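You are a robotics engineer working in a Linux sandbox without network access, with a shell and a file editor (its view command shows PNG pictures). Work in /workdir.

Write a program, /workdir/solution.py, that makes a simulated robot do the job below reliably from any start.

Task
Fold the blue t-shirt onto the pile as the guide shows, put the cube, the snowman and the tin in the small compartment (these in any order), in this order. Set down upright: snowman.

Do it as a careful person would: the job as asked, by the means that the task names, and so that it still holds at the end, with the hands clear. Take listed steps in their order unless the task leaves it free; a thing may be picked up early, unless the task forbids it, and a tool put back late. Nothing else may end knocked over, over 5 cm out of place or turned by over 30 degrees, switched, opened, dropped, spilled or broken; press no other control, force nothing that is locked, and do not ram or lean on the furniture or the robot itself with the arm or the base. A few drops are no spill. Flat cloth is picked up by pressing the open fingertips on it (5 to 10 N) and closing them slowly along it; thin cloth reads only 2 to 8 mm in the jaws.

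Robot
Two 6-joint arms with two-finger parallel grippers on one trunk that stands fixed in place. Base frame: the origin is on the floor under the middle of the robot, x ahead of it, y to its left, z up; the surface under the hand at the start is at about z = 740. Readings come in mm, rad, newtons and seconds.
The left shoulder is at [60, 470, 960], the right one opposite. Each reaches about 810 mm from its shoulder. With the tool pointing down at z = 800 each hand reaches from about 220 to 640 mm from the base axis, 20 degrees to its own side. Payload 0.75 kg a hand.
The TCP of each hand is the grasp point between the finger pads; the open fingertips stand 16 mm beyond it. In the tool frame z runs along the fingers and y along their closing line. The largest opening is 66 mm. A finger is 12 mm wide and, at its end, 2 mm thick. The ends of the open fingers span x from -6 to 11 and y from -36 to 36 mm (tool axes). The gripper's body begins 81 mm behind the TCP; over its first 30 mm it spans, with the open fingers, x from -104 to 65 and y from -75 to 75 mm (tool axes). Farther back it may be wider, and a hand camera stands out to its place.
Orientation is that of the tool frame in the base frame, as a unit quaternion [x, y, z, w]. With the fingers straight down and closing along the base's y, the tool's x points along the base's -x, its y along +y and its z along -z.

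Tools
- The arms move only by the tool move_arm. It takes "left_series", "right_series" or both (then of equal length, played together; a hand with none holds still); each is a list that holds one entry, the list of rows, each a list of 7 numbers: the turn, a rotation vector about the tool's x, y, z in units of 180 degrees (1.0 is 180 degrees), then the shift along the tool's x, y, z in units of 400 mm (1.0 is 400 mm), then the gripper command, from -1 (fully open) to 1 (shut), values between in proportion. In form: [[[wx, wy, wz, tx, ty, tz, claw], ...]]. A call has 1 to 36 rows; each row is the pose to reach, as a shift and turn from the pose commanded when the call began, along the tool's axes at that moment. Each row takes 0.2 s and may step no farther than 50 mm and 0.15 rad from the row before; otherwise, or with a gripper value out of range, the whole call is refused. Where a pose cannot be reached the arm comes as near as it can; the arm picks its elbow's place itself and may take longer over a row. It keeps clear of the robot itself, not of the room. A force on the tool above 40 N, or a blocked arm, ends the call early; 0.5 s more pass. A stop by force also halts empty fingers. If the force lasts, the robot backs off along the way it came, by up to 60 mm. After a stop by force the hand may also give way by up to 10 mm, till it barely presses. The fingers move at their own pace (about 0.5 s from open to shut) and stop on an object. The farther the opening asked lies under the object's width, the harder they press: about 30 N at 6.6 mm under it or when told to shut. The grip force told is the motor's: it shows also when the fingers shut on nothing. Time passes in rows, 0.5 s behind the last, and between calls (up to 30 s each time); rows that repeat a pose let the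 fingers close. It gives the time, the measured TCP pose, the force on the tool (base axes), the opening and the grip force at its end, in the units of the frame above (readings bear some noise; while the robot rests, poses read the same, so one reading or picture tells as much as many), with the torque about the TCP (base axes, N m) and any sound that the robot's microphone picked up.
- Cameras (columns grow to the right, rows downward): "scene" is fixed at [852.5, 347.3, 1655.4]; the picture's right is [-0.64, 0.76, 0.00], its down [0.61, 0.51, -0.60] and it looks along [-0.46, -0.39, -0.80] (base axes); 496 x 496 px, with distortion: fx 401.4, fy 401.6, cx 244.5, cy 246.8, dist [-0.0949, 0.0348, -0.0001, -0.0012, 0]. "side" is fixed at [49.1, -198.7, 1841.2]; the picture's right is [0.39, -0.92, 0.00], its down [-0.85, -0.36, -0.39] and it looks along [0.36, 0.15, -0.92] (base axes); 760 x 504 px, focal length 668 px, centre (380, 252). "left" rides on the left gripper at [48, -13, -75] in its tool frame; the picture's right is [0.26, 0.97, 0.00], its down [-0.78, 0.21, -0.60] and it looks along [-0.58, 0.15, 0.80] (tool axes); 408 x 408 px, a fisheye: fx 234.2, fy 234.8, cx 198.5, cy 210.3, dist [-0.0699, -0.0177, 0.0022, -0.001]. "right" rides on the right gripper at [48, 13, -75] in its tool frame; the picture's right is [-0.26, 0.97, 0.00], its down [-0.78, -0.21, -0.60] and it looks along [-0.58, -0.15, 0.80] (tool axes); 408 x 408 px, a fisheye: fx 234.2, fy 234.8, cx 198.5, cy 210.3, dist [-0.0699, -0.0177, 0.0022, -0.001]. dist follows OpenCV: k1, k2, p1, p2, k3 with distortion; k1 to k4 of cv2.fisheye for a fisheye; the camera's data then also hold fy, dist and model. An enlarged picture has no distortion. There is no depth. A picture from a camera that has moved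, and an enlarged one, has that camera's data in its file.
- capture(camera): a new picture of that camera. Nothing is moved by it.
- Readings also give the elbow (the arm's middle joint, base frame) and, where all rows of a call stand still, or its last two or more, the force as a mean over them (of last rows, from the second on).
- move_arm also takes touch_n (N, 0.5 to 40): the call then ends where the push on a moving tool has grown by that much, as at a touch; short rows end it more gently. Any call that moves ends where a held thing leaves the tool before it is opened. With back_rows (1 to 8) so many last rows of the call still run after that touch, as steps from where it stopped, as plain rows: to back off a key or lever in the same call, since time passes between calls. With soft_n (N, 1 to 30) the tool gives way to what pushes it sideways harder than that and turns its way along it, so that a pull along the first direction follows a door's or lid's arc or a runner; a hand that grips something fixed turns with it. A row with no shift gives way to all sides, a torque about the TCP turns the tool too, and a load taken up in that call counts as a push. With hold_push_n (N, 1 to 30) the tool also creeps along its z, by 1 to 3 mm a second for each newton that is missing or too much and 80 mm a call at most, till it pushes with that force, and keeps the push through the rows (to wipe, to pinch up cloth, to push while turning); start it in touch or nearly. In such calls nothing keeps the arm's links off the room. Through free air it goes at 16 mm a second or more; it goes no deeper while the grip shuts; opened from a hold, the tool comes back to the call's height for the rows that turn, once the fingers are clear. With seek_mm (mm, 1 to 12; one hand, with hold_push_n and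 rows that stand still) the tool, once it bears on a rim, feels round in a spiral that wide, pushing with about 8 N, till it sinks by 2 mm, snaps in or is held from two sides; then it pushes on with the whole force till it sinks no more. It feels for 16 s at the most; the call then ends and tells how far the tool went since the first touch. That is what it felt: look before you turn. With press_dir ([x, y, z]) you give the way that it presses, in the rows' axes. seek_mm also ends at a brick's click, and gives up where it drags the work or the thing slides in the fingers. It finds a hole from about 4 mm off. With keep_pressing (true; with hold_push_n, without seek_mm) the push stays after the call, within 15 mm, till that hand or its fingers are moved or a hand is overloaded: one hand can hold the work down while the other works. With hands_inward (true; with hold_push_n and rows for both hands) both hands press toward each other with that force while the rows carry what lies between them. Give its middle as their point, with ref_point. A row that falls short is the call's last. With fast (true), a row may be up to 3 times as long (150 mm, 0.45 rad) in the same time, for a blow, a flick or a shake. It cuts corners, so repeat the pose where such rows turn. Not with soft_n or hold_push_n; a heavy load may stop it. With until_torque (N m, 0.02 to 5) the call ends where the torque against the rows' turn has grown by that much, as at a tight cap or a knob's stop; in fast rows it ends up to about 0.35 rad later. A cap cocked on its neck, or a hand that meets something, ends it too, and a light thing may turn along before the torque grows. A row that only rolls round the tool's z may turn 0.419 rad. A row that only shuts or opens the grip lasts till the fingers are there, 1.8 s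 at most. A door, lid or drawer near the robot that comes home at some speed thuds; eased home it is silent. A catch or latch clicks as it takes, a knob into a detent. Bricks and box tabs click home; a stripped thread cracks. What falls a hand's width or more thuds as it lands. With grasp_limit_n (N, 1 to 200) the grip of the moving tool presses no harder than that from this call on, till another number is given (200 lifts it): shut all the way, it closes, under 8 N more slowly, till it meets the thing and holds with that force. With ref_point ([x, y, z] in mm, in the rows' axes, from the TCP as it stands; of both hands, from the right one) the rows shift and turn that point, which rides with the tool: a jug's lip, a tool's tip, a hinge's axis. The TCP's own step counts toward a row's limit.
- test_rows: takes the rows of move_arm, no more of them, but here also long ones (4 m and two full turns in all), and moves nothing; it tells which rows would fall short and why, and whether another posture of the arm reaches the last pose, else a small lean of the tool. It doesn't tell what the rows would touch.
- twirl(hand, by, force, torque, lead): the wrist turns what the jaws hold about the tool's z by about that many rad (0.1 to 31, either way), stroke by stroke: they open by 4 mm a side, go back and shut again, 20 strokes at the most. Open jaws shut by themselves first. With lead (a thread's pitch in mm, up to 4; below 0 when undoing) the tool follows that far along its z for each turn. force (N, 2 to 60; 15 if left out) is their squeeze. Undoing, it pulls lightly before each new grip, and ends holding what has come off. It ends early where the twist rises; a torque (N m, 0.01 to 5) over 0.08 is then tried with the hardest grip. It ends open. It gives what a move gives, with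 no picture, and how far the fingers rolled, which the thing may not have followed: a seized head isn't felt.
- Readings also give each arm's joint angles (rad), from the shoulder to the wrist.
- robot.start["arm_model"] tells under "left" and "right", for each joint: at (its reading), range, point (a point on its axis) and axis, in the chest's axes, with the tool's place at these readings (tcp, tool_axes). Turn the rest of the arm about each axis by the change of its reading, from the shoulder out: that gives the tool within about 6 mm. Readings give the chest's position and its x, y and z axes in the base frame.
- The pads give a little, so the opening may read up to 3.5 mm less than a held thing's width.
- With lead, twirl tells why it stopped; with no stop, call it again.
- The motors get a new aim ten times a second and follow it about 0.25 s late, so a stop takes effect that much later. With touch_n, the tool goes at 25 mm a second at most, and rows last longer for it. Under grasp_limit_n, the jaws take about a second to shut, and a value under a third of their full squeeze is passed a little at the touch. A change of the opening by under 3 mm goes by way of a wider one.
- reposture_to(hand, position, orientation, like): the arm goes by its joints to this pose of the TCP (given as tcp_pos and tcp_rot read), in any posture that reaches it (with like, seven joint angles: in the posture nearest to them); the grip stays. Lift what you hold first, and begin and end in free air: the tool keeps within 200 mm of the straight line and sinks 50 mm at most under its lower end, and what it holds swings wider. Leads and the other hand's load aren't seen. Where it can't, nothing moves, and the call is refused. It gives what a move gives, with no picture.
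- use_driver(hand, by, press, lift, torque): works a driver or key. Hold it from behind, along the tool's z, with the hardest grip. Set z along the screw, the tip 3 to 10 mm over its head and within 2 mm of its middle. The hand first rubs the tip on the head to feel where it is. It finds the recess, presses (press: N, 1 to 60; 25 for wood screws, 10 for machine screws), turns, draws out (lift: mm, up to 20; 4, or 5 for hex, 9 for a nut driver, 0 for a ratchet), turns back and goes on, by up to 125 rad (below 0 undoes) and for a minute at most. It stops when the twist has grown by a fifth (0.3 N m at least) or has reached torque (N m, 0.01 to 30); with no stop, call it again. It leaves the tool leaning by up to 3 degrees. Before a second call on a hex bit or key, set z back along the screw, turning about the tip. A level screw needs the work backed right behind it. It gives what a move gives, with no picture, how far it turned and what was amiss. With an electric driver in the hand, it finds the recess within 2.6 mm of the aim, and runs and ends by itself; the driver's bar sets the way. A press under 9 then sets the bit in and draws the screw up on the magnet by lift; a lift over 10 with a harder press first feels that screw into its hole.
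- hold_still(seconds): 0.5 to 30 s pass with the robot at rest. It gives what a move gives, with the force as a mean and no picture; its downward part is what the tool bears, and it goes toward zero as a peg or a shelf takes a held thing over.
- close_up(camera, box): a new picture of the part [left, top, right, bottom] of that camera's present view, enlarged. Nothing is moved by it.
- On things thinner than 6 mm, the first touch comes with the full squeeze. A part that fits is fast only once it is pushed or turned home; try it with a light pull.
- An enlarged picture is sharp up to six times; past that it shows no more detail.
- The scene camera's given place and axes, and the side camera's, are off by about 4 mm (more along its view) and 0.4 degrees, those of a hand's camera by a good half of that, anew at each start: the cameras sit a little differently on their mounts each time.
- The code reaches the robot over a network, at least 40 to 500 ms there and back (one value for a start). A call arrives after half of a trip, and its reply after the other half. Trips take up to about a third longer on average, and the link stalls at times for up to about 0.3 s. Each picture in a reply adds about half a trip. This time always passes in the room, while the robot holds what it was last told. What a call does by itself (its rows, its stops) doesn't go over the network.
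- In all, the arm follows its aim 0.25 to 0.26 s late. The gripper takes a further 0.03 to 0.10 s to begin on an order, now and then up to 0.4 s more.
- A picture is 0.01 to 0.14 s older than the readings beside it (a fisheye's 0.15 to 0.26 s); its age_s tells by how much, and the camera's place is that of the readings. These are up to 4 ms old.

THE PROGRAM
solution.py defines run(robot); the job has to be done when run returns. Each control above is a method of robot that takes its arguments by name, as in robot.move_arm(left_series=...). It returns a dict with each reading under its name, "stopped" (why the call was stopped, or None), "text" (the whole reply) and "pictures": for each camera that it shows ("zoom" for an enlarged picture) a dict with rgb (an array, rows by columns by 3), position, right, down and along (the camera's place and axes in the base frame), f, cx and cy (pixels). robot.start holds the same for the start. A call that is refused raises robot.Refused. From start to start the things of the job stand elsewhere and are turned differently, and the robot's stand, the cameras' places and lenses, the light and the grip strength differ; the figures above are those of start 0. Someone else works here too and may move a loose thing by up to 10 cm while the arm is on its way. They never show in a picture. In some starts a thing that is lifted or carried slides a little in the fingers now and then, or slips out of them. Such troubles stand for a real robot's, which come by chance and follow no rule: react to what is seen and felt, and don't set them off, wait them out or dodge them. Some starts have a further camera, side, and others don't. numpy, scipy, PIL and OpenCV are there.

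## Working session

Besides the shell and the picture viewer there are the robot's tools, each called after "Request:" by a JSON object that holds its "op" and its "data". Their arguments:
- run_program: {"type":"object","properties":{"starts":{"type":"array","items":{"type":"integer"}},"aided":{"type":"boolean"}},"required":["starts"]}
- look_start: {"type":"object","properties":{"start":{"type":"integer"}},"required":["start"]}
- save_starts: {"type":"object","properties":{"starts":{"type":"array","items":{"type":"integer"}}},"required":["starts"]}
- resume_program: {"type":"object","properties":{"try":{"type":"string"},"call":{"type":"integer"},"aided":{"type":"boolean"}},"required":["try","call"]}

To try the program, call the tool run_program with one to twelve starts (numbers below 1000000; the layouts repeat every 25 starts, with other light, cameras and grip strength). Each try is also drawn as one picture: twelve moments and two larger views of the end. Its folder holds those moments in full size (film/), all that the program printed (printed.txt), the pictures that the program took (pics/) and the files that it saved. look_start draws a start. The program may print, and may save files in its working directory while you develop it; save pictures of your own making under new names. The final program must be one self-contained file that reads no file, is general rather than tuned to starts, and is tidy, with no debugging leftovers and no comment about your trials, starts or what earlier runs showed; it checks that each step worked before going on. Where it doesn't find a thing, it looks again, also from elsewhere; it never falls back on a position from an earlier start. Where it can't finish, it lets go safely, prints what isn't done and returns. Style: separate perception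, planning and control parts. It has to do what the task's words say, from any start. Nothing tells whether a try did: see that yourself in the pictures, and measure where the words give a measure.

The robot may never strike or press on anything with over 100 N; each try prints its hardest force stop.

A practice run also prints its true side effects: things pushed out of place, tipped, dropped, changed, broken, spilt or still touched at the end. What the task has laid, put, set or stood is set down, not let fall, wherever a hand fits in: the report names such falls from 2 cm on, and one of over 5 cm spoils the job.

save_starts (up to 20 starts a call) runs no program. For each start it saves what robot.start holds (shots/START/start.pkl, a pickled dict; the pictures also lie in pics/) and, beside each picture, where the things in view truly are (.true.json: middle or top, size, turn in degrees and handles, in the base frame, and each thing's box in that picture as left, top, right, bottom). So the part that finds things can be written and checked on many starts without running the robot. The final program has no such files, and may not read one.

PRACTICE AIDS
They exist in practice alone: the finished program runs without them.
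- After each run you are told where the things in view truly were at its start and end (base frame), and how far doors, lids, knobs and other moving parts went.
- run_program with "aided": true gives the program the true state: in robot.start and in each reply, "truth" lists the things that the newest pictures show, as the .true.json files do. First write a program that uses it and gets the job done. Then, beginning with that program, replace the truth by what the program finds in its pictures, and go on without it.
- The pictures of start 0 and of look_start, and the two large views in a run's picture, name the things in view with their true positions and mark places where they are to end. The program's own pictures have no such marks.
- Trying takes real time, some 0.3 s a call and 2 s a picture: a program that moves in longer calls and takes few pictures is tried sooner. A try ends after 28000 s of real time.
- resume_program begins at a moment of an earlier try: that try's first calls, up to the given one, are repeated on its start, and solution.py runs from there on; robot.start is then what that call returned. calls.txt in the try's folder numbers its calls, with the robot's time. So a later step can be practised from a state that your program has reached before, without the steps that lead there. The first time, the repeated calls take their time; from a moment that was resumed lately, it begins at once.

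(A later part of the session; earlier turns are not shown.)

```bash
cd /workdir; cat src/a_geometry.py src/b_calib.py
```

```text
"""Folds the blue t-shirt onto the pile, then puts the cube, the snowman and the tin in the small compartment.

Lengths are in mm and positions in the base frame. A hand's pose is that of the point between its fingertips.
"""
import re

import cv2
import numpy as np
from scipy.optimize import least_squares
from scipy.spatial.transform import Rotation

HANDS = ("left", "right")
SIDE = {"left": 1.0, "right": -1.0}
TABLE = 740.0
TIP = 16.0
OPEN = 66.0
UP = np.array([0.0, 0.0, 1.0])


class Trouble(Exception):
    """A step that could not be done."""


# ======================================================================================================================
# Geometry
# ======================================================================================================================

def unit(v):
    v = np.asarray(v, float)
    return v / (np.linalg.norm(v, axis=-1, keepdims=True) + 1e-12)


def norm(v):
    return float(np.linalg.norm(v))


def at(xy, z):
    return np.array([xy[0], xy[1], z], float)


def heading(v):
    return float(np.degrees(np.arctan2(v[1], v[0])))


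def direction(degrees):
    return np.array([np.cos(np.radians(degrees)), np.sin(np.radians(degrees))])


def left_of(v):
    return np.array([-v[1], v[0]])


def wrap(degrees, period=360.0):
    return (degrees + period / 2) % period - period / 2


def turn(vector):
    return cv2.Rodrigues(np.asarray(vector, float))[0]


def turn_vector(matrix):
    return cv2.Rodrigues(matrix)[0][:, 0]


def tool(yaw, pitch=0.0, roll=0.0):
    """Fingers down, closing across the heading `yaw`; `pitch` leans them toward that heading, `roll` to its left."""
    yaw, pitch, roll = np.radians([yaw, pitch, roll])
    return turn([0, 0, yaw]) @ turn([0, -pitch, 0]) @ turn([roll, 0, 0]) @ np.diag([-1.0, 1.0, -1.0])


class Frame:
    """Coordinates on the table: u along a heading from an origin, v to its left."""

    def __init__(self, origin, angle):
        self.origin, self.angle = np.array(origin[:2], float), float(angle)
        self.along, self.across = direction(angle), direction(angle + 90)

    def world(self, u, v):
        return self.origin + np.multiply.outer(u, self.along) + np.multiply.outer(v, self.across)

    def local(self, xy):
        return (np.asarray(xy, float)[..., :2] - self.origin) @ np.array([self.along, self.across]).T


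class Chain:
    """The kinematics of one arm."""

    JOINTS = [0, 1, 3, 4, 5, 6]
    MAX_STRETCH = 583.0
    HAND = np.array([[0, 0, -22, 22], [0, 0, -65, 36], [0, -52, -110, 28], [0, 52, -110, 28], [0, 0, -120, 40],
                     [48, 0, -91, 28], [-86, 0, -125, 32], [-45, 0, -150, 26], [0, 0, -170, 40]], float)

    def __init__(self, model, chest):
        self.zero = np.array(model["at"])[self.JOINTS]
        self.limits = np.array(model["range"])[self.JOINTS]
        self.axes = unit(np.array(model["axis"])[self.JOINTS])
        self.points = np.array(model["point"])[self.JOINTS] + chest
        u, _, v = np.linalg.svd(np.array(model["tool_axes"]).T)
        self.rotation = u @ v
        self.tip = np.array(model["tcp"]) + chest + TIP * self.rotation[:, 2]
        self.shoulder, self.hand_length = self.points[1], norm(self.tip - self.points[4])
        self.upper_arm, self.forearm = norm(self.points[2] - self.shoulder), norm(self.points[4] - self.points[2])
        self.cross = np.cross(np.eye(3), self.axes[:, None, :])
        self.cross2 = self.cross @ self.cross

    def forward(self, q):
        """Tip, tool axes, joint axes and joint points for joint angles of any leading shape."""
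        angle = (np.asarray(q) - self.zero)[..., None, None]
        steps = np.eye(3) + np.sin(angle) * self.cross + (1 - np.cos(angle)) * self.cross2
        rot, point, axes, points = np.eye(3), self.points[0], [], []
        for j, following in enumerate([*self.points[1:], self.tip]):
            rot = rot @ steps[..., j, :, :]
            axes.append(rot @ self.axes[j])
            points.append(point + 0 * axes[-1])
            point = point + rot @ (following - self.points[j])
        return point, rot @ self.rotation, np.stack(axes, -2), np.stack(points, -2)

    def jacobian(self, q):
        tip, rot, axes, points = self.forward(q)
        return tip, rot, np.vstack([np.cross(axes, tip - points).T, axes.T])

    def inverse(self, position, rotation, q):
        """The joint angles near q that give this pose."""
        q = np.array(q, float)
        for _ in range(25):
            tip, rot, jacobian = self.jacobian(q)
            error = np.r_[position - tip, turn_vector(rotation @ rot.T)]
            if np.abs(error[:3]).max() < 0.05 and np.abs(error[3:]).max() < 3e-4:
                break
            step = np.linalg.lstsq(jacobian, error, rcond=1e-6)[0]
            q += step * min(1.0, 0.3 / np.abs(step).max())
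        return q

    def weight_torques(self, q):
        """Roughly what the arm's own weight puts on each joint, in N m."""
        _, rot, axes, points = self.forward(q)
        shoulder, elbow, wrist = points[..., 1, :], points[..., 2, :], points[..., 4, :]
        links = [(0.8, (shoulder + elbow) / 2, 1), (0.9, 0.45 * elbow + 0.55 * wrist, 2),
                 (0.9, wrist + 85 * rot[..., 2], 4)]
        torques = 0.0
        for mass, centre, last in links:
            lever = centre[..., None, :] - points
            moment = lever[..., 0] * axes[..., 1] - lever[..., 1] * axes[..., 0]
            torques = torques + mass * 9.81e-3 * moment * (np.arange(6) <= last)
        return torques

    def wrist_and_elbow(self, position, fingers):
        """Where these are, with the elbow up, for a tip's position and directions of the fingers of any shape."""
        wrist = position - self.hand_length * fingers
        span = np.linalg.norm(wrist - self.shoulder, axis=-1, keepdims=True)
        along = (wrist - self.shoulder) / span
        run = np.minimum((self.upper_arm ** 2 - self.forearm ** 2 + span ** 2) / (2 * span), self.upper_arm)
        rise = np.sqrt(self.upper_arm ** 2 - run ** 2)
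        return wrist, self.shoulder + run * along + rise * unit(UP - along[..., 2:] * along)

    def strain(self, position, fingers):
        """Above zero where the arm would be stretched out, or its wrist too straight or too bent."""
        wrist, elbow = self.wrist_and_elbow(position, fingers)
        forearm = unit(wrist - elbow)
        below = np.cross(unit(np.cross(UP, wrist - self.shoulder)), forearm)
        stretch = np.linalg.norm(wrist - self.shoulder, axis=-1) - self.MAX_STRETCH
        return np.max([stretch, 60 * (0.2 - (fingers * below).sum(-1)), 60 * (-0.4 - (fingers * forearm).sum(-1))], 0)

    def balls(self, position, rotation):
        """Centres and radii of balls that fill the hand and the forearm."""
        wrist, elbow = self.wrist_and_elbow(position, rotation[:, 2])
        centres = np.r_[position + self.HAND[:, :3] @ rotation.T, np.linspace(wrist, elbow, 6)]
        return centres, np.r_[self.HAND[:, 3], np.full(6, 42.0)]


class Picture:
    """A camera's picture with the means to go between pixels and space."""

    def __init__(self, data):
        self.rgb = np.ascontiguousarray(data["rgb"])
        self.position = np.array(data["position"], float)
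        u, _, v = np.linalg.svd(np.array([data["right"], data["down"], data["along"]], float).T)
        self.axes = u @ v
        self.focal = np.array([data["f"], data.get("fy", data["f"])])
        self.centre = np.array([data["cx"], data["cy"]])
        self.model = data.get("model")
        self.dist = data.get("dist")

    def project(self, points):
        local = (np.asarray(points, np.float32) - self.position.astype(np.float32)) @ self.axes.astype(np.float32)
        x, y, z = local[..., 0], local[..., 1], local[..., 2]
        if self.model == "fisheye":
            radius = np.hypot(x, y) + 1e-6
            angle = np.arctan2(radius, z)
            k, a2 = [float(v) for v in self.dist], np.minimum(angle, 1.3) ** 2
            scale = angle * (1 + a2 * (k[0] + a2 * (k[1] + a2 * (k[2] + a2 * k[3])))) / radius
            x, y = x * scale, y * scale
        else:
            z = np.maximum(z, 1e-3)
            x, y = x / z, y / z
            if self.model == "radial":
                k1, k2, p1, p2, k3 = [float(v) for v in self.dist]
                r2 = np.minimum(x * x + y * y, 2.0)
                k = 1 + r2 * (k1 + r2 * (k2 + r2 * k3))
                x, y = x * k + 2 * p1 * x * y + p2 * (r2 + 2 * x * x), y * k + p1 * (r2 + 2 * y * y) + 2 * p2 * x * y
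        return (np.stack([x, y], -1) * self.focal + self.centre).astype(np.float32)

    def rays(self, pixels):
        pixels = np.asarray(pixels, float).reshape(-1, 1, 2)
        matrix = np.array([[self.focal[0], 0, self.centre[0]], [0, self.focal[1], self.centre[1]], [0, 0, 1]])
        if self.model == "fisheye":
            flat = cv2.fisheye.undistortPoints(pixels, matrix, np.array(self.dist, float))
        else:
            flat = cv2.undistortPoints(pixels, matrix, np.array(self.dist, float) if self.model else None)
        return unit(np.c_[flat[:, 0], np.ones(len(flat))]) @ self.axes.T

    def on_level(self, pixels, z):
        rays = self.rays(pixels)
        return self.position + rays * ((z - self.position[2]) / np.minimum(rays[:, 2:], -1e-3))

    def sample(self, points, image=None):
        """The picture's values at a grid of points in space, and where those are in view."""
        pixels = self.project(points)
        height, width = self.rgb.shape[:2]
        seen = (pixels > 1).all(-1) & (pixels < (width - 2, height - 2)).all(-1)
        if self.model == "fisheye":
            seen &= np.linalg.norm(pixels - self.centre, axis=-1) < 0.53 * width
        source = self.rgb if image is None else image
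        return cv2.remap(source, np.clip(pixels, -9, 9999), None, cv2.INTER_LINEAR), seen


class Grid:
    """A top view's raster: rows run toward the robot, columns to its right."""

    def __init__(self, x_range, y_range, pitch=1.0):
        self.corner = np.array([round(x_range[1]), round(y_range[1])], float)
        self.pitch = pitch
        self.shape = (int((x_range[1] - x_range[0]) / pitch), int((y_range[1] - y_range[0]) / pitch))

    @classmethod
    def around(cls, centre, radius, pitch=1.0):
        return cls((centre[0] - radius, centre[0] + radius), (centre[1] - radius, centre[1] + radius), pitch)

    def points(self, z):
        rows, columns = np.indices(self.shape, np.float32) * self.pitch
        return np.stack([self.corner[0] - rows, self.corner[1] - columns, np.full(self.shape, z)], -1)

    def xy(self, pixels):
        return self.corner - np.asarray(pixels, float)[..., ::-1] * self.pitch

    def pixels(self, xy):
        return ((self.corner - np.asarray(xy, float)[..., :2]) / self.pitch)[..., ::-1]

    def where(self, mask):
        return self.corner - np.argwhere(mask) * self.pitch

    def fill(self, polygon):
        mask = np.zeros(self.shape, np.uint8)
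        cv2.fillPoly(mask, [np.round(self.pixels(polygon) * 8).astype(np.int32)], 1, shift=3)
        return mask > 0

    def value(self, image, xy):
        pixels = np.round(self.pixels(xy)).astype(int)
        return image[np.clip(pixels[..., 1], 0, self.shape[0] - 1), np.clip(pixels[..., 0], 0, self.shape[1] - 1)]

    def view(self, pictures, z):
        """The level z as these pictures show it, and where they do."""
        points = self.points(z)
        image, seen = np.zeros(self.shape + (3,), np.uint8), np.zeros(self.shape, bool)
        for picture in pictures:
            part, inside = picture.sample(points)
            image[inside] = part[inside]
            seen |= inside
        return image, seen


# ======================================================================================================================
# Perception: the table's grain, and where the hands truly are
# ======================================================================================================================

def grow(mask, radius):
    """The mask grown by a radius in pixels, or shrunk by a negative one."""
    size = 2 * int(round(abs(radius))) + 1
    disc = cv2.getStructuringElement(cv2.MORPH_ELLIPSE, (size, size))
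    return (cv2.dilate if radius > 0 else cv2.erode)(mask.astype(np.uint8), disc) > 0


def tints(image, blur=1.0):
    """Per pixel: the logarithms of red over green, of green over blue and of green."""
    logs = np.log(cv2.GaussianBlur(image.astype(np.float32), (0, 0), blur) + 3)
    return np.stack([logs[..., 0] - logs[..., 1], logs[..., 1] - logs[..., 2], logs[..., 1]], -1)


def wood_tint(tint, seen):
    warm = seen & (tint[..., 0] > 0.03) & (tint[..., 1] > 0.08) & (tint[..., 2] > 3.9)
    return np.median(tint[warm][::7], axis=0) if warm.sum() > 100 else np.array([0.15, 0.28, 5.0])


def wood_mask(image, seen):
    tint = tints(image, 1.5)
    off = tint - wood_tint(tint, seen)
    return seen & (np.abs(off[..., 0]) < 0.07) & (np.abs(off[..., 1]) < 0.11) & (off[..., 2] > -0.55)


def grain(image, seen):
    """The fine pattern of the bare wood in a top view, and where the wood is bare."""
    bare = grow(wood_mask(image, seen), -3)
    weight = bare.astype(np.float32)
    grey = np.log(image.astype(np.float32).sum(-1) + 15) * weight
    fine, coarse = [cv2.GaussianBlur(grey, (0, 0), s) / (cv2.GaussianBlur(weight, (0, 0), s) + 1e-6) for s in (1, 4.5)]
    return np.clip(fine - coarse, -0.03, 0.03) * weight, bare


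class TableMap:
    """The table's grain as the scene camera shows it. A hand's picture of it tells where that hand is."""

    def __init__(self):
        self.grid = Grid((150, 850), (-650, 750))
        self.pattern = np.zeros(self.grid.shape, np.float32)
        self.known = np.zeros(self.grid.shape, bool)

    def add(self, pictures):
        pattern, bare = grain(*self.grid.view(pictures, TABLE))
        fresh = bare & ~self.known
        self.pattern[fresh] = pattern[fresh]
        self.known |= bare

    def matches(self, picture, search, half):
        """Table points where the picture puts a patch of grain, and where the map has that patch."""
        low = np.maximum(picture.position[:2].round() - 260, self.grid.xy(self.grid.shape[::-1]))
        high = np.minimum(picture.position[:2].round() + 260, self.grid.corner)
        grid = Grid((low[0], high[0]), (low[1], high[1]))
        left, top = self.grid.pixels(grid.corner).astype(int)
        window = np.s_[top:top + grid.shape[0], left:left + grid.shape[1]]
        reference, known = self.pattern[window], self.known[window]
        image, seen = grid.view([picture], TABLE)
        offset = grid.points(TABLE) - picture.position
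        pattern, bare = grain(image, seen & (np.hypot(offset[..., 0], offset[..., 1]) < -1.25 * offset[..., 2]))
        pairs, reach = [], half + search
        for i in range(reach, grid.shape[0] - reach, 14):
            for j in range(reach, grid.shape[1] - reach, 14):
                patch = np.s_[i - half:i + half, j - half:j + half]
                if not bare[i, j] or bare[patch].mean() < 0.9 or known[patch].mean() < 0.8:
                    continue
                score = cv2.matchTemplate(reference[i - reach:i + reach, j - reach:j + reach], pattern[patch],
                                          cv2.TM_CCOEFF_NORMED)
                a, b = np.unravel_index(score.argmax(), score.shape)
                if score[a, b] > 0.35 and 0 < a < 2 * search and 0 < b < 2 * search:
                    fine = [0.5 * (s[0] - s[2]) / (s[0] - 2 * s[1] + s[2] - 1e-9)
                            for s in (score[a, b - 1:b + 2], score[a - 1:a + 2, b])]
                    pairs.append([(j, i), (j + b - search + fine[0], i + a - search + fine[1])])
        pairs = grid.xy(np.array(pairs).reshape(-1, 2, 2))
        return pairs[:, 0], pairs[:, 1]

    def locate(self, picture, searches):
        """Corrects the picture's pose. Gives rays in the camera's axes with the table points they show, or None."""
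        for search in searches:
            shown, true = self.matches(picture, search, 22 if search > 6 else 18)
            if len(shown) < 15:
                return None
            _, agree = cv2.findHomography(shown, true, cv2.RANSAC, 3.0 if search > 6 else 2.0)
            if agree is None or agree.sum() < 12:
                return None
            agree = agree[:, 0] > 0
            rays = unit(np.c_[shown[agree], np.full(agree.sum(), TABLE)] - picture.position) @ picture.axes
            true = true[agree]

            def misfit(x):
                miss = table_miss(picture.position + x[:3], turn(x[3:]) @ picture.axes, rays, true)
                return np.r_[miss.ravel(), x[:3] / 30, x[3:] / 0.15]

            x = least_squares(misfit, np.zeros(6), loss="soft_l1", f_scale=0.5, x_scale=[1] * 3 + [0.005] * 3).x
            picture.position, picture.axes = picture.position + x[:3], turn(x[3:]) @ picture.axes
        return (rays, true) if agree.sum() >= 30 and agree.mean() > 0.75 else None


def table_miss(position, axes, rays, points):
    """By how much a camera's rays miss their table points."""
    rays = rays @ np.swapaxes(axes, -1, -2)
    position = position[..., None, :]
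    return (position + rays * (TABLE - position[..., 2:]) / rays[..., 2:])[..., :2] - points


class Calibration:
    """From an arm's joint readings to its true pose: joint offsets, sag, and the mounts of the arm and its camera."""

    SPREAD = np.array([0.04, 0.015, 0.015, 0.08, 0.04, 0.06, 0.002, 0.004, 0.01,
                       8, 8, 5, 0.007, 0.007, 0.007, 2.5, 2.5, 2.5, 0.004, 0.004, 0.004])
    PIVOT = np.array([400.0, 0.0, TABLE])
    SAMPLES = 40

    def __init__(self, chain, q, picture):
        self.chain = chain
        tip, rot = chain.forward(q)[:2]
        self.camera_place, self.camera_axes = (picture.position - tip) @ rot, rot.T @ picture.axes
        self.x = np.zeros(len(self.SPREAD))
        self.sightings = []

    def offsets(self, q, x):
        return x[:6] + self.chain.weight_torques(q) * np.array([0, x[6], x[7], 0, x[8], 0])

    def pose(self, q, x=None):
        x = self.x if x is None else x
        tip, rot = self.chain.forward(q + self.offsets(q, x))[:2]
        mount = turn(x[12:15])
        return self.PIVOT + x[9:12] + (tip - self.PIVOT) @ mount.T, mount @ rot

    def camera(self, q, x=None):
        x = self.x if x is None else x
        tip, rot = self.pose(q, x)
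        return tip + rot @ (self.camera_place + x[15:18]), rot @ turn(x[18:21]) @ self.camera_axes

    def readings(self, position, rotation, near):
        """The joint readings, close to `near`, at which the hand truly has this pose."""
        mount = turn(self.x[12:15])
        position = self.PIVOT + (position - self.PIVOT - self.x[9:12]) @ mount
        true = self.chain.inverse(position, mount.T @ rotation, near + self.x[:6])
        return true - self.offsets(true - self.x[:6], self.x)

    def learn(self, q, rays, points):
        pick = np.linspace(0, len(rays) - 1, self.SAMPLES).astype(int)
        self.sightings.append((q, rays[pick], points[pick]))
        qs, rays, points = [np.array(column) for column in zip(*self.sightings)]

        def misfit(y):
            miss = table_miss(*self.camera(qs, y * self.SPREAD), rays, points)
            return np.r_[0.4 * miss.ravel(), y]

        fit = least_squares(misfit, self.x / self.SPREAD, loss="soft_l1", max_nfev=12)
        self.x = fit.x * self.SPREAD
```

```bash
cd /workdir; cat src/c_cloth.py src/e_plan0.py
```

```text
# ======================================================================================================================
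# Perception: cloth
# ======================================================================================================================

def colour_masks(picture):
    """Channels that tell how far each pixel is the blue shirt, the pile, and the robot."""
    tint = tints(picture.rgb, 0.8)
    wood = wood_tint(tint, np.ones(tint.shape[:2], bool))
    red, yellow, light = np.moveaxis(tint - wood, -1, 0)
    cool = red < -0.35
    blue = cool & (yellow < -0.36)
    pile = (cool & ~blue) | (red > 0.55)
    dark = (light < -1.1) & ~cool & ~pile
    return np.dstack([blue, pile, dark]).astype(np.uint8) * 255


def largest(mask):
    count, labels, stats, _ = cv2.connectedComponentsWithStats(mask.astype(np.uint8))
    return labels == 1 + stats[1:, cv2.CC_STAT_AREA].argmax() if count > 1 else mask


def footprint(grid, views, z, channel=0):
    """Where every view that sees the level z shows this colour."""
    shown, denied = np.zeros(grid.shape, bool), np.zeros(grid.shape, bool)
    points = grid.points(z)
    for picture in [picture for view in views for picture in view]:
        masks, seen = picture.sample(points, colour_masks(picture))
        inside = masks[..., channel] > 127
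        shown |= seen & inside
        denied |= seen & ~inside & ~grow(masks[..., 2] > 127, 2)
    return shown & ~denied



def filled(mask):
    contours, _ = cv2.findContours(mask.astype(np.uint8), cv2.RETR_EXTERNAL, cv2.CHAIN_APPROX_NONE)
    return cv2.drawContours(np.zeros(mask.shape, np.uint8), contours, -1, 1, -1) > 0


class Shape:
    """An outline on the table, as the points inside it, one to the square millimetre, in a frame of its own."""

    def __init__(self, points, frame):
        self.points = points
        self.set_frame(frame)

    def set_frame(self, frame):
        self.frame = frame
        self.u, self.v = frame.local(self.points).T

    def along(self, v):
        """The least and the greatest u on the line v; not numbers where it misses the shape."""
        u = self.u[np.abs(self.v - v) < 1.5]
        return np.array([u.min(), u.max()] if len(u) > 8 else [np.nan, np.nan])

    def across(self, u):
        v = self.v[np.abs(self.u - u) < 1.5]
        return np.array([v.min(), v.max()] if len(v) > 8 else [np.nan, np.nan])

    def centre_on_sides(self, first, last):
        """Lays the u axis midway between the sides, as they run between two values of u. Gives their distance."""
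        stations = np.linspace(first, last, 12)
        sides = np.array([self.across(u) for u in stations])
        known = ~np.isnan(sides[:, 0])
        if known.sum() < 4:
            return 0.0
        slope, offset = np.polyfit(stations[known], sides[known].mean(1), 1)
        self.set_frame(Frame(self.frame.world(0, offset), self.frame.angle + np.degrees(np.arctan(slope))))
        return float(np.median(np.diff(sides[known])))


class Shirt(Shape):
    """The blue shirt. Where its hem shows, `width` is the hem's and the frame runs from its middle into the body."""

    def __init__(self, grid, views, z=TABLE + 4):
        blue = largest(footprint(grid, views, z))
        whole = grow(grow(filled(blue), -2), 2)
        if whole.sum() < 4000:
            raise Trouble("the blue t-shirt is not in sight")
        points = grid.where(whole)
        super().__init__(points, Frame(points.mean(0), 0))
        self.print_shows = (whole & ~blue).sum() > 250
        self.width = self.length = None

    def square_end(self, widths, angles, depth=70.0):
        """Looks for an end of the outline that is square and of a width in this range, and sets the frame there."""
        sparse, best = self.points[::7], (0.86, None)
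        for angle in angles:
            u, v = Frame((0, 0), angle).local(sparse).T
            end = np.partition(u, 12)[12]
            band = v[(u > end + 15) & (u < end + depth)]
            low, high = np.percentile(band, [1.5, 98.5]) + np.array([-0.015, 0.015]) * np.ptp(band)
            fill = 7 * (u < end + depth).sum() / ((high - low) * depth)
            if widths[0] < high - low < widths[1] and fill > best[0]:
                best = fill, Frame(Frame((0, 0), angle).world(end, (low + high) / 2), angle)
        if best[1] is not None:
            self.set_frame(best[1])
            self.length = self.u[np.abs(self.v) < 60].max()
            self.width = self.centre_on_sides(15, 170 if self.length > 290 else depth + 10)
            self.set_frame(Frame(self.frame.world(np.nanmedian([self.along(v)[0] for v in range(-60, 61, 20)]), 0),
                                 self.frame.angle))
            self.length = self.u[np.abs(self.v) < 60].max()
        return best[1] is not None

    def sleeve(self, side):
        """The points, as u and v, of what lies beyond the body on its left (1) or right (-1) side."""
        beyond = (side * self.v > self.width / 2 + 10) & (self.u > 60)
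        return np.c_[self.u[beyond], self.v[beyond]]

    def tips(self):
        """The corners that stick out of the outline, the farthest first, each with the way into the cloth."""
        sparse = self.points[::3]
        hull = cv2.convexHull(sparse.astype(np.float32))[:, 0]
        tips = []
        for point in hull[np.argsort(-np.linalg.norm(hull - sparse.mean(0), axis=1))]:
            if all(norm(point - other) > 55 for other, _ in tips):
                tips.append((point, self.inward(point)))
        return tips

    def inward(self, point):
        return unit(self.points[np.linalg.norm(self.points - point, axis=1) < 35].mean(0) - point)

# ======================================================================================================================
# Planning: postures
# ======================================================================================================================

ROW_SECONDS, ROW_EASY_TURN = 0.2, 0.135


class Step:
    """A waypoint of one hand. What is left out stays as it is; `press` is the force to bear on what lies below."""

    def __init__(self, position=None, rotation=None, opening=None, press=0.0, speed=230.0, seconds=0.0):
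        self.position = None if position is None else np.array(position, float)
        self.rotation, self.opening, self.press, self.speed, self.seconds = rotation, opening, press, speed, seconds


def bearing(chain, position):
    """The heading from an arm's shoulder to a point."""
    return heading(np.asarray(position)[:2] - chain.shoulder[:2])


def posture_guess(chain, position, rotation):
    """Joint angles with the elbow up, near those for this pose."""
    toward, sense = bearing(chain, position), chain.axes[0, 2]
    yaw = heading(-left_of(rotation[:2, 1]))
    return np.array([sense * np.radians(toward), 0.3, 1.6, 0.0, 1.1, -sense * np.radians(wrap(yaw - toward))])


def hidden_share(chain, q, eye, points):
    """The share of the points that an arm in this posture hides from the eye."""
    tip, rot, _, joints = chain.forward(q)
    body = tip - 125 * rot[:, 2]
    parts = [(joints[0] - 60 * UP, joints[1], 70), (joints[1], joints[2], 55), (joints[2], joints[4], 55),
             (joints[4], body, 70), (body, body - 50 * rot[:, 0], 90), (body, tip, 45)]
    rays = unit(points - eye)
    hidden = np.zeros(len(points), bool)
    for a, b, radius in parts:
        offsets = np.linspace(a, b, 8) - eye
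        hidden |= ((offsets ** 2).sum(1) - (rays @ offsets.T) ** 2 < radius ** 2).any(1)
    return hidden.mean()


def rest_pose(chain, hand, eye, points):
    """A pose beside the work from which the arm hides the least of these points."""
    bearings = (0, 30, 60, 90, 115) if hand == "left" else (0, 20, 40)
    options = []
    for toward in bearings:
        for radius, z in ((250, 940), (430, 920)):
            position = at(chain.shoulder[:2] + radius * direction(toward), z)
            q = chain.inverse(position, tool(toward), posture_guess(chain, position, tool(toward)))
            options.append((hidden_share(chain, q, eye, points) + abs(toward) * 2e-4, position, tool(toward)))
    return min(options, key=lambda option: option[0])[1:]


def clearance(arms, poses):
    """The room between the two arms at these poses, given by hand."""
    (a, a_radii), (b, b_radii) = [arms[hand].chain.balls(*poses[hand]) for hand in HANDS]
    return (np.linalg.norm(a[:, None] - b, axis=-1) - a_radii[:, None] - b_radii).min()


def leaned(chain, position, rotation):
    """The rotation, pitched about its closing line just as far as the arm needs to reach the position."""
    options = [rotation @ turn([0, np.radians(sense * lean), 0]) for lean in np.arange(0, 46, 2.5) for sense in (-1, 1)]
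    strains = chain.strain(np.asarray(position, float), np.array(options)[:, :, 2])
    return options[np.maximum(strains, 0).argmin()]


def tilted(chain, position, yaw, lean=0.0):
    """The hand at this yaw, leaning away from its shoulder by as near to `lean` as the arm can."""
    toward = direction(bearing(chain, position))
    leans = np.radians(np.arange(-15.0, 80.0, 0.5))
    strains = chain.strain(np.asarray(position, float), np.c_[np.outer(np.sin(leans), toward), -np.cos(leans)])
    best = leans[(np.maximum(strains, 0) + 0.01 * np.abs(leans - np.radians(lean))).argmin()]
    return turn(-best * at(left_of(toward), 0)) @ tool(yaw)


def yaw_of(rotation):
    """The yaw that a leaning hand has once it is set upright."""
    axis = np.cross(rotation[:, 2], -UP)
    return heading(-(turn(unit(axis) * np.arccos(np.clip(-rotation[2, 2], -1, 1))) @ rotation)[:, 0])


def lean_of(rotation):
    return float(np.degrees(np.arccos(np.clip(-rotation[2, 2], -1, 1))))


class Grip:
    """Where to take hold: the point, the heading to close along and how far that may be off, and the opening."""

    def __init__(self, point, closing, opening, slack=20.0, z=TABLE + 2, twist=0.0):
        self.point, self.closing, self.opening = np.array(point[:2], float), closing, opening
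        self.slack, self.z, self.twist, self.rotation = slack, z, twist, None

    def options(self, chain):
        """Rotations of the hand that close level on the point, the best first, each with its cost."""
        position, options = at(self.point, self.z + 25), []
        for offset in np.arange(-self.slack, self.slack + 1, 5.0):
            for yaw in (self.closing + offset + 90, self.closing + offset - 90):
                roll = abs(wrap(yaw - bearing(chain, position) - self.twist))
                pitches = np.radians(np.arange(-35.0, 46.0, 5.0))
                strains = chain.strain(position, np.c_[np.outer(np.sin(pitches), direction(yaw)), -np.cos(pitches)])
                for pitch, strain in zip(np.degrees(pitches), strains):
                    cost = 20 * max(strain, 0) + 0.4 * abs(pitch) + 0.5 * abs(offset) + 0.15 * roll
                    options.append((cost + 3 * max(0, roll - 120), yaw, pitch))
        return [(cost, tool(yaw, pitch)) for cost, yaw, pitch in sorted(options)[:150]]


def orient_grips(arms, grips):
    """Gives each Grip its rotation, such that two hands stay clear of each other. Returns the cost."""
    options = {hand: grip.options(arms[hand].chain) for hand, grip in grips.items()}
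    if len(grips) == 1:
        (hand, grip), = grips.items()
        cost, grip.rotation = options[hand][0]
        return cost
    balls = {hand: [arms[hand].chain.balls(at(grips[hand].point, grips[hand].z), rotation) for _, rotation in choice]
             for hand, choice in options.items()}
    left, right = [np.array([centres for centres, _ in balls[hand]], np.float32) for hand in HANDS]
    radii = balls["left"][0][1]
    rooms = np.array([(np.linalg.norm(one[:, None] - right[:, None], axis=-1) - radii[:, None] - radii).min((1, 2))
                      for one in left])
    costs = np.add.outer(*[[cost for cost, _ in options[hand]] for hand in HANDS]) + 8 * np.maximum(18 - rooms, 0)
    for hand, index in zip(HANDS, np.unravel_index(costs.argmin(), costs.shape)):
        grips[hand].rotation = options[hand][index][1]
    return costs.min()


def glide_steps(arms, ways, speed, lean):
    """One Step a row for each hand along its way, a list of (position, yaw); the hands lean as their reach asks."""
    count = max(map(len, ways.values()))
    marks = np.linspace(0, count, 12 * count + 1)
    poses, cost = {}, np.full(len(marks) - 1, 1e-6)
    for hand, way in ways.items():
        arm = arms[hand]
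        knots = np.array([[*arm.position, yaw_of(arm.rotation)]] + [[*position, yaw] for position, yaw in way])
        toward = np.array([bearing(arm.chain, knot) for knot in knots])
        knots[:, 3] = toward + wrap(knots[:, 3] - toward)
        path = np.array([np.interp(marks, np.arange(len(knots)), column) for column in knots.T]).T
        shifts = np.linalg.norm(np.diff(path[:, :3], axis=0), axis=1)
        rotations = [tilted(arm.chain, point[:3], point[3], lean) for point in path]
        mismatch = turn_vector(rotations[0].T @ arm.rotation)
        fading = np.clip(1 - np.r_[0, np.cumsum(shifts + 1e-3)] / min(90.0, shifts.sum() + 1e-3), 0, 1)
        rotations = [rotation @ turn(share * mismatch) for rotation, share in zip(rotations, fading)]
        turns = np.array([norm(turn_vector(a.T @ b)) for a, b in zip(rotations, rotations[1:])])
        cost = np.maximum(cost, np.maximum(shifts / (speed * ROW_SECONDS), turns / ROW_EASY_TURN))
        poses[hand] = path[:, :3], rotations
    clock = np.r_[0, np.cumsum(cost)]
    ticks = np.interp(np.linspace(0, clock[-1], int(np.ceil(clock[-1])) + 1)[1:], clock, np.arange(len(marks)))
    steps = {hand: [] for hand in ways}
    for tick in ticks:
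        k = min(int(tick), len(marks) - 2)
        for hand, (path, rotations) in poses.items():
            rotation = rotations[k] @ turn((tick - k) * turn_vector(rotations[k].T @ rotations[k + 1]))
            steps[hand].append(Step(path[k] + (tick - k) * (path[k + 1] - path[k]), rotation))
    return steps


def view_pose(chain, target, height, closest=150.0):
    """A pose from which the hand's camera looks down on the target, past the fingers, as steeply as it can."""
    toward = bearing(chain, target)
    for back in np.arange(closest, 600, 10.0):
        eye = at(np.asarray(target)[:2] - back * direction(toward), TABLE + height)
        rotation = tool(toward, np.degrees(np.arctan2(back, height)) - 5)
        position = eye - rotation @ (48, 0, -91)
        if chain.strain(position, rotation[:, 2]) < -8:
            break
    return position, rotation


def calibration_poses(chain, hand):
    """Varied poses low over the table, from which the hand's camera sees bare wood."""
    poses = []
    for x, y, z, twist, pitch in ((400, 230, 900, 0, 0), (320, 190, 880, -65, 0), (480, 170, 890, 10, 30),
                                  (430, 110, 880, 70, 0), (330, 0, 880, -40, 25), (470, 40, 890, 20, 35),
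                                  (380, 90, 870, -70, 10), (520, 260, 890, 55, 15)):
        position = np.array([x, SIDE[hand] * y, z], float)
        rotation = tool(bearing(chain, position) + SIDE[hand] * twist, pitch)
        poses.append((position, leaned(chain, position, rotation)))
    return poses
```

```bash
cd /workdir; cat src/f_control.py src/g_setup.py
```

```text
# ======================================================================================================================
# Control
# ======================================================================================================================

class Arm:
    """Turns true poses of one hand into commands, making up for the sag and the friction of its soft joints."""

    FRICTION = np.radians([0.17, 0.74, 0.58, 0.08, 0.15, 0.46])
    COMPLIANCE = np.array([2.5, 2.0, 4.5, 40.0, 25.0, 40.0]) * 1e-3
    DROOP = np.radians([0.0, 0.2, -0.4, 0.0, 0.0, 0.0])
    REVERSAL = np.radians(0.15)

    def __init__(self, name, start):
        self.name = name
        self.chain = Chain(start["arm_model"][name], np.array(start["chest position"]))
        self.read(start)
        self.calibration = Calibration(self.chain, self.q, Picture(start["pictures"][name]))
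        self.opening, self.least_gap, self.synced = self.gap, None, False
        self.restart()

    def read(self, reply):
        self.q = np.array(reply[self.name + "_joint angles"])[Chain.JOINTS]
        self.gap = reply[self.name + "_opening"]
        self.force = np.array(reply[self.name + "_wrist_force"])

    def sag(self, q):
        return self.DROOP + self.COMPLIANCE * self.chain.weight_torques(q)

    def restart(self):
        """Takes the present readings for the aim, when the last command is not known."""
        self.aim_q, self.sliding, self.trim, self.press = self.q.copy(), np.zeros(6), np.zeros(6), 0.0
        self.position, self.rotation = self.pose()
        self.command = self.chain.forward(self.q - self.sag(self.q))[:2]

    def pose(self):
        return self.calibration.pose(self.q)

    def aim(self, position, rotation, press):
        """The command that takes the hand on to this pose."""
        q = self.calibration.readings(position, rotation, self.aim_q)
        self.sliding = np.clip(self.sliding + (q - self.aim_q) / self.REVERSAL, -1, 1)
        self.aim_q, self.position, self.rotation, self.press = q, position, rotation, press
        lead = self.FRICTION * self.sliding - self.sag(q) + self.trim
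        if press:
            lead -= self.COMPLIANCE * self.chain.jacobian(q)[2][2] * press / 1000
        return self.chain.forward(q + lead)[:2]

    def row(self, command, opening):
        (tip, rot), (new_tip, new_rot) = self.command, command
        shift = (new_tip - TIP * new_rot[:, 2] - tip + TIP * rot[:, 2]) @ rot
        claw = np.clip(1 - 2 * opening / OPEN, -1, 1)
        return [float(v) for v in (*turn_vector(rot.T @ new_rot) / np.pi, *shift / 400, claw)]


class Rig:
    """Both arms and the cameras."""

    ROW_SHIFT, ROW_TURN, CALL_ROWS = 49.0, 0.147, 36

    def __init__(self, robot):
        self.robot = robot
        self.arms = {hand: Arm(hand, robot.start) for hand in HANDS}
        self.scene = Picture(robot.start["pictures"]["scene"])
        self.hand_cameras = {hand: Picture(robot.start["pictures"][hand]) for hand in HANDS}
        self.table = TableMap()

    def note(self, reply):
        for arm in self.arms.values():
            arm.read(reply)
        return reply

    def wait(self, seconds=0.5):
        self.note(self.robot.hold_still(seconds=seconds))

    def swing(self, hand, position, rotation):
        """Goes by the joints to a pose in free air. After it the arm's command is known exactly."""
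        arm = self.arms[hand]
        q = arm.calibration.readings(np.array(position, float), rotation, posture_guess(arm.chain, position, rotation))
        tip, rot = arm.chain.forward(q - arm.sag(q))[:2]
        self.note(self.robot.reposture_to(hand=hand, position=(tip - TIP * rot[:, 2]).tolist(),
                                          orientation=Rotation.from_matrix(rot).as_quat().tolist(),
                                          like=np.insert(q, 2, 0.0).tolist()))
        arm.restart()
        arm.command, arm.synced = (tip, rot), True

    def move(self, ease=True, **steps):
        """Plays one Step or a list of them for each hand named; the hands pass their n-th steps together."""
        steps = {hand: way if isinstance(way, list) else [way] for hand, way in steps.items()}
        count = max(map(len, steps.values()))
        rows = []
        for k in range(count):
            now = {hand: way[k] if k < len(way) else Step(press=way[-1].press) for hand, way in steps.items()}
            rows += self.interpolate(now, ease and k == count - 1)
        while rows:
            rows = self.within_limits(rows)
            rows = rows[self.play(rows[:self.CALL_ROWS]):]

    def glide(self, speed=225.0, lean=0.0, then=(), **ways):
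        """Takes hands smoothly through lists of (position, yaw) and then through Steps; they lean to keep apart."""
        options = []
        for more in (0, 10, 20, 30, 40):
            steps = glide_steps(self.arms, ways, speed, lean + more)
            options.append((self.least_room(steps), steps))
            if options[-1][0] > 12:
                break
        steps = max(options, key=lambda option: option[0])[1]
        self.move(not then, **{hand: way + list(then) for hand, way in steps.items()})

    def least_room(self, steps):
        rooms = []
        for row in zip(*steps.values()):
            poses = {hand: (arm.position, arm.rotation) for hand, arm in self.arms.items()}
            poses.update({hand: (step.position, step.rotation) for hand, step in zip(steps, row)})
            rooms.append(clearance(self.arms, poses))
        return min(rooms)

    def interpolate(self, steps, ease):
        spans, count = {}, 1.0
        for hand, step in steps.items():
            arm = self.arms[hand]
            shift = np.zeros(3) if step.position is None else step.position - arm.position
            twist = np.zeros(3) if step.rotation is None else turn_vector(arm.rotation.T @ step.rotation)
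            opening = arm.opening if step.opening is None else step.opening
            spans[hand] = arm.position, shift, arm.rotation, twist, arm.opening, opening, arm.press, step.press
            count = max(count, norm(shift) / step.speed / ROW_SECONDS, norm(twist) / ROW_EASY_TURN,
                        step.seconds / ROW_SECONDS)
        count = int(np.ceil(count - 0.05))
        shares = list(np.arange(1, count + 1) / count)
        if ease and max(norm(span[1]) + 200 * norm(span[3]) for span in spans.values()) > 12 * count:
            shares.insert(-1, 1 - 0.25 / count)
        rows = []
        for u in shares:
            rows.append({})
            for hand, (position, shift, rotation, twist, open_from, open_to, press_from, press_to) in spans.items():
                arm = self.arms[hand]
                arm.opening = open_from + u * (open_to - open_from)
                press = press_from + u * (press_to - press_from)
                rows[-1][hand] = arm.aim(position + u * shift, rotation @ turn(u * twist), press), arm.opening
        return rows

    def within_limits(self, rows):
        """Splits the rows that step farther than the robot allows."""
        last, result = {hand: self.arms[hand].command for hand in rows[0]}, []
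        for row in rows:
            moves, parts = {}, 1
            for hand, ((tip, rot), _) in row.items():
                moves[hand] = tip - last[hand][0], turn_vector(last[hand][1].T @ rot)
                shift = moves[hand][0] - TIP * (rot[:, 2] - last[hand][1][:, 2])
                parts = max(parts, norm(shift) / self.ROW_SHIFT, norm(moves[hand][1]) / self.ROW_TURN)
            parts = int(np.ceil(parts))
            for u in np.arange(1, parts + 1) / parts:
                result.append({hand: ((last[hand][0] + u * shift, last[hand][1] @ turn(u * twist)), row[hand][1])
                               for hand, (shift, twist) in moves.items()})
            last = {hand: row[hand][0] for hand in row}
        return result

    def play(self, rows):
        """Sends rows to the robot and tells how many it got through."""
        arms = [self.arms[hand] for hand in rows[0]]
        reply = self.note(self.robot.move_arm(
            **{arm.name + "_series": [[arm.row(*row[arm.name]) for row in rows]] for arm in arms}))
        stopped, short = reply["stopped"], re.search(r".*short by.*", reply["text"])
        for arm in arms:
            arm.command = arm.chain.forward(arm.q)[:2] if stopped else rows[-1][arm.name][0]
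            arm.synced &= not (stopped or short)
        lost = [arm for arm in self.arms.values() if arm.least_gap is not None and arm.gap < arm.least_gap]
        shifted = re.search(r"row (\d+).*left the tool", stopped or "")
        if not lost and not short and (shifted or not stopped):
            return max(1, int(shifted.group(1))) if shifted else len(rows)
        self.wait()
        for arm in arms:
            command = arm.command
            arm.restart()
            arm.command = arm.command if short else command
        for arm in lost:
            arm.least_gap = None
        raise Halted(f"the {lost[0].name} hand lost its hold" if lost else stopped or short.group(0))

    def trim(self, *hands):
        """At rest in free air: lets the next commands make up for what the hand is still off its aim."""
        for hand in hands:
            arm = self.arms[hand]
            arm.trim = arm.trim + arm.aim_q - arm.q

    def hand_picture(self, hand, box=None):
        """A picture from a hand at rest, with the camera's true pose."""
        reply = self.robot.close_up(camera=hand, box=box) if box else self.robot.capture(camera=hand)
        picture = Picture(reply["pictures"]["zoom" if box else hand])
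        picture.position, picture.axes = self.arms[hand].calibration.camera(self.arms[hand].q)
        return picture

    def scene_pictures(self, points, tile):
        """Enlarged scene pictures, each of at most `tile` pixels of the whole view, that cover these points."""
        size = np.array(self.scene.rgb.shape[1::-1])
        pixels = np.clip(self.scene.project(points), 0, size - 1)
        low, high = pixels.min(0), pixels.max(0)
        counts = np.maximum(np.ceil((high - low) / tile), 1).astype(int)
        span = max(((high - low) / counts).max(), 40)
        pictures = []
        for cell in np.ndindex(*counts):
            centre = low + (np.array(cell) + 0.5) * (high - low) / counts
            if (np.abs(pixels - centre) <= span / 2 + 1).all(1).any():
                box = np.r_[np.maximum(centre - 0.53 * span, 0), np.minimum(centre + 0.53 * span + 1, size)]
                reply = self.robot.close_up(camera="scene", box=[int(v) for v in box])
                pictures.append(Picture(reply["pictures"]["zoom"]))
        return pictures


class Halted(Trouble):
    """A move that ended early."""


# ======================================================================================================================
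# The job: getting to know the table and the arms
# ======================================================================================================================

def table_points(x_range, y_range, pitch):
    return Grid(x_range, y_range, pitch).points(TABLE).reshape(-1, 3)


def rest(rig, hand):
    """Takes a hand out of the scene camera's view of the work."""
    work = table_points((250, 700), (-550, 450), 40)
    rig.swing(hand, *rest_pose(rig.arms[hand].chain, hand, rig.scene.position, work))


def map_table(rig):
    for hand in HANDS:
        rest(rig, hand)
    pictures = rig.scene_pictures(table_points((180, 820), (-620, 680), 20), 110)
    rig.table.add(pictures)
    return pictures


def calibrate(rig, hand):
    """Shows the hand's camera the table from varied poses, and learns from that how the arm's readings are off."""
    arm = rig.arms[hand]
    poses = calibration_poses(arm.chain, hand)
    rig.swing(hand, poses[0][0] + 50 * UP, poses[0][1])
    for position, rotation in poses:
        rig.move(**{hand: Step(position, rotation)})
        rig.wait()
        first = len(arm.calibration.sightings) < 2
        sighting = rig.table.locate(rig.hand_picture(hand), (35, 12, 4) if first else (10, 4))
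        if sighting:
            arm.calibration.learn(arm.q, *sighting)
            arm.position, arm.rotation = arm.calibration.pose(arm.aim_q)
    if len(arm.calibration.sightings) < 4:
        raise Trouble(f"the {hand} hand's camera does not find its place over the table")


def hand_views(rig, hand, points, tiles=1):
    """Enlarged pictures from a hand at rest that cover these points as far as it sees them."""
    whole = rig.hand_cameras[hand]
    whole.position, whole.axes = rig.arms[hand].calibration.camera(rig.arms[hand].q)
    pixels = np.clip(whole.project(points), 8, np.array(whole.rgb.shape[1::-1]) - 8)
    low, high = pixels.min(0), pixels.max(0)
    edges = np.linspace(low[0], high[0], tiles + 1)
    return [rig.hand_picture(hand, [int(v) for v in (a - 3, low[1], b + 3, high[1])]) for a, b in zip(edges, edges[1:])]


def look_down(rig, centre, radius, height=420.0, hands=HANDS, tiles=2):
    """Empty hands look down at a part of the table. Gives each one's pictures."""
    poses = {hand: view_pose(rig.arms[hand].chain, centre, height, 170 if len(hands) > 1 else 0) for hand in hands}
    rig.move(**{hand: Step(*pose, OPEN) for hand, pose in poses.items()})
    for hand in hands:
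        if not rig.arms[hand].synced:
            rig.swing(hand, *poses[hand])
    rig.wait()
    ring = np.array([at(centre[:2] + radius * direction(a), TABLE) for a in range(0, 360, 20)])
    return [hand_views(rig, hand, ring, tiles) for hand in hands]
```

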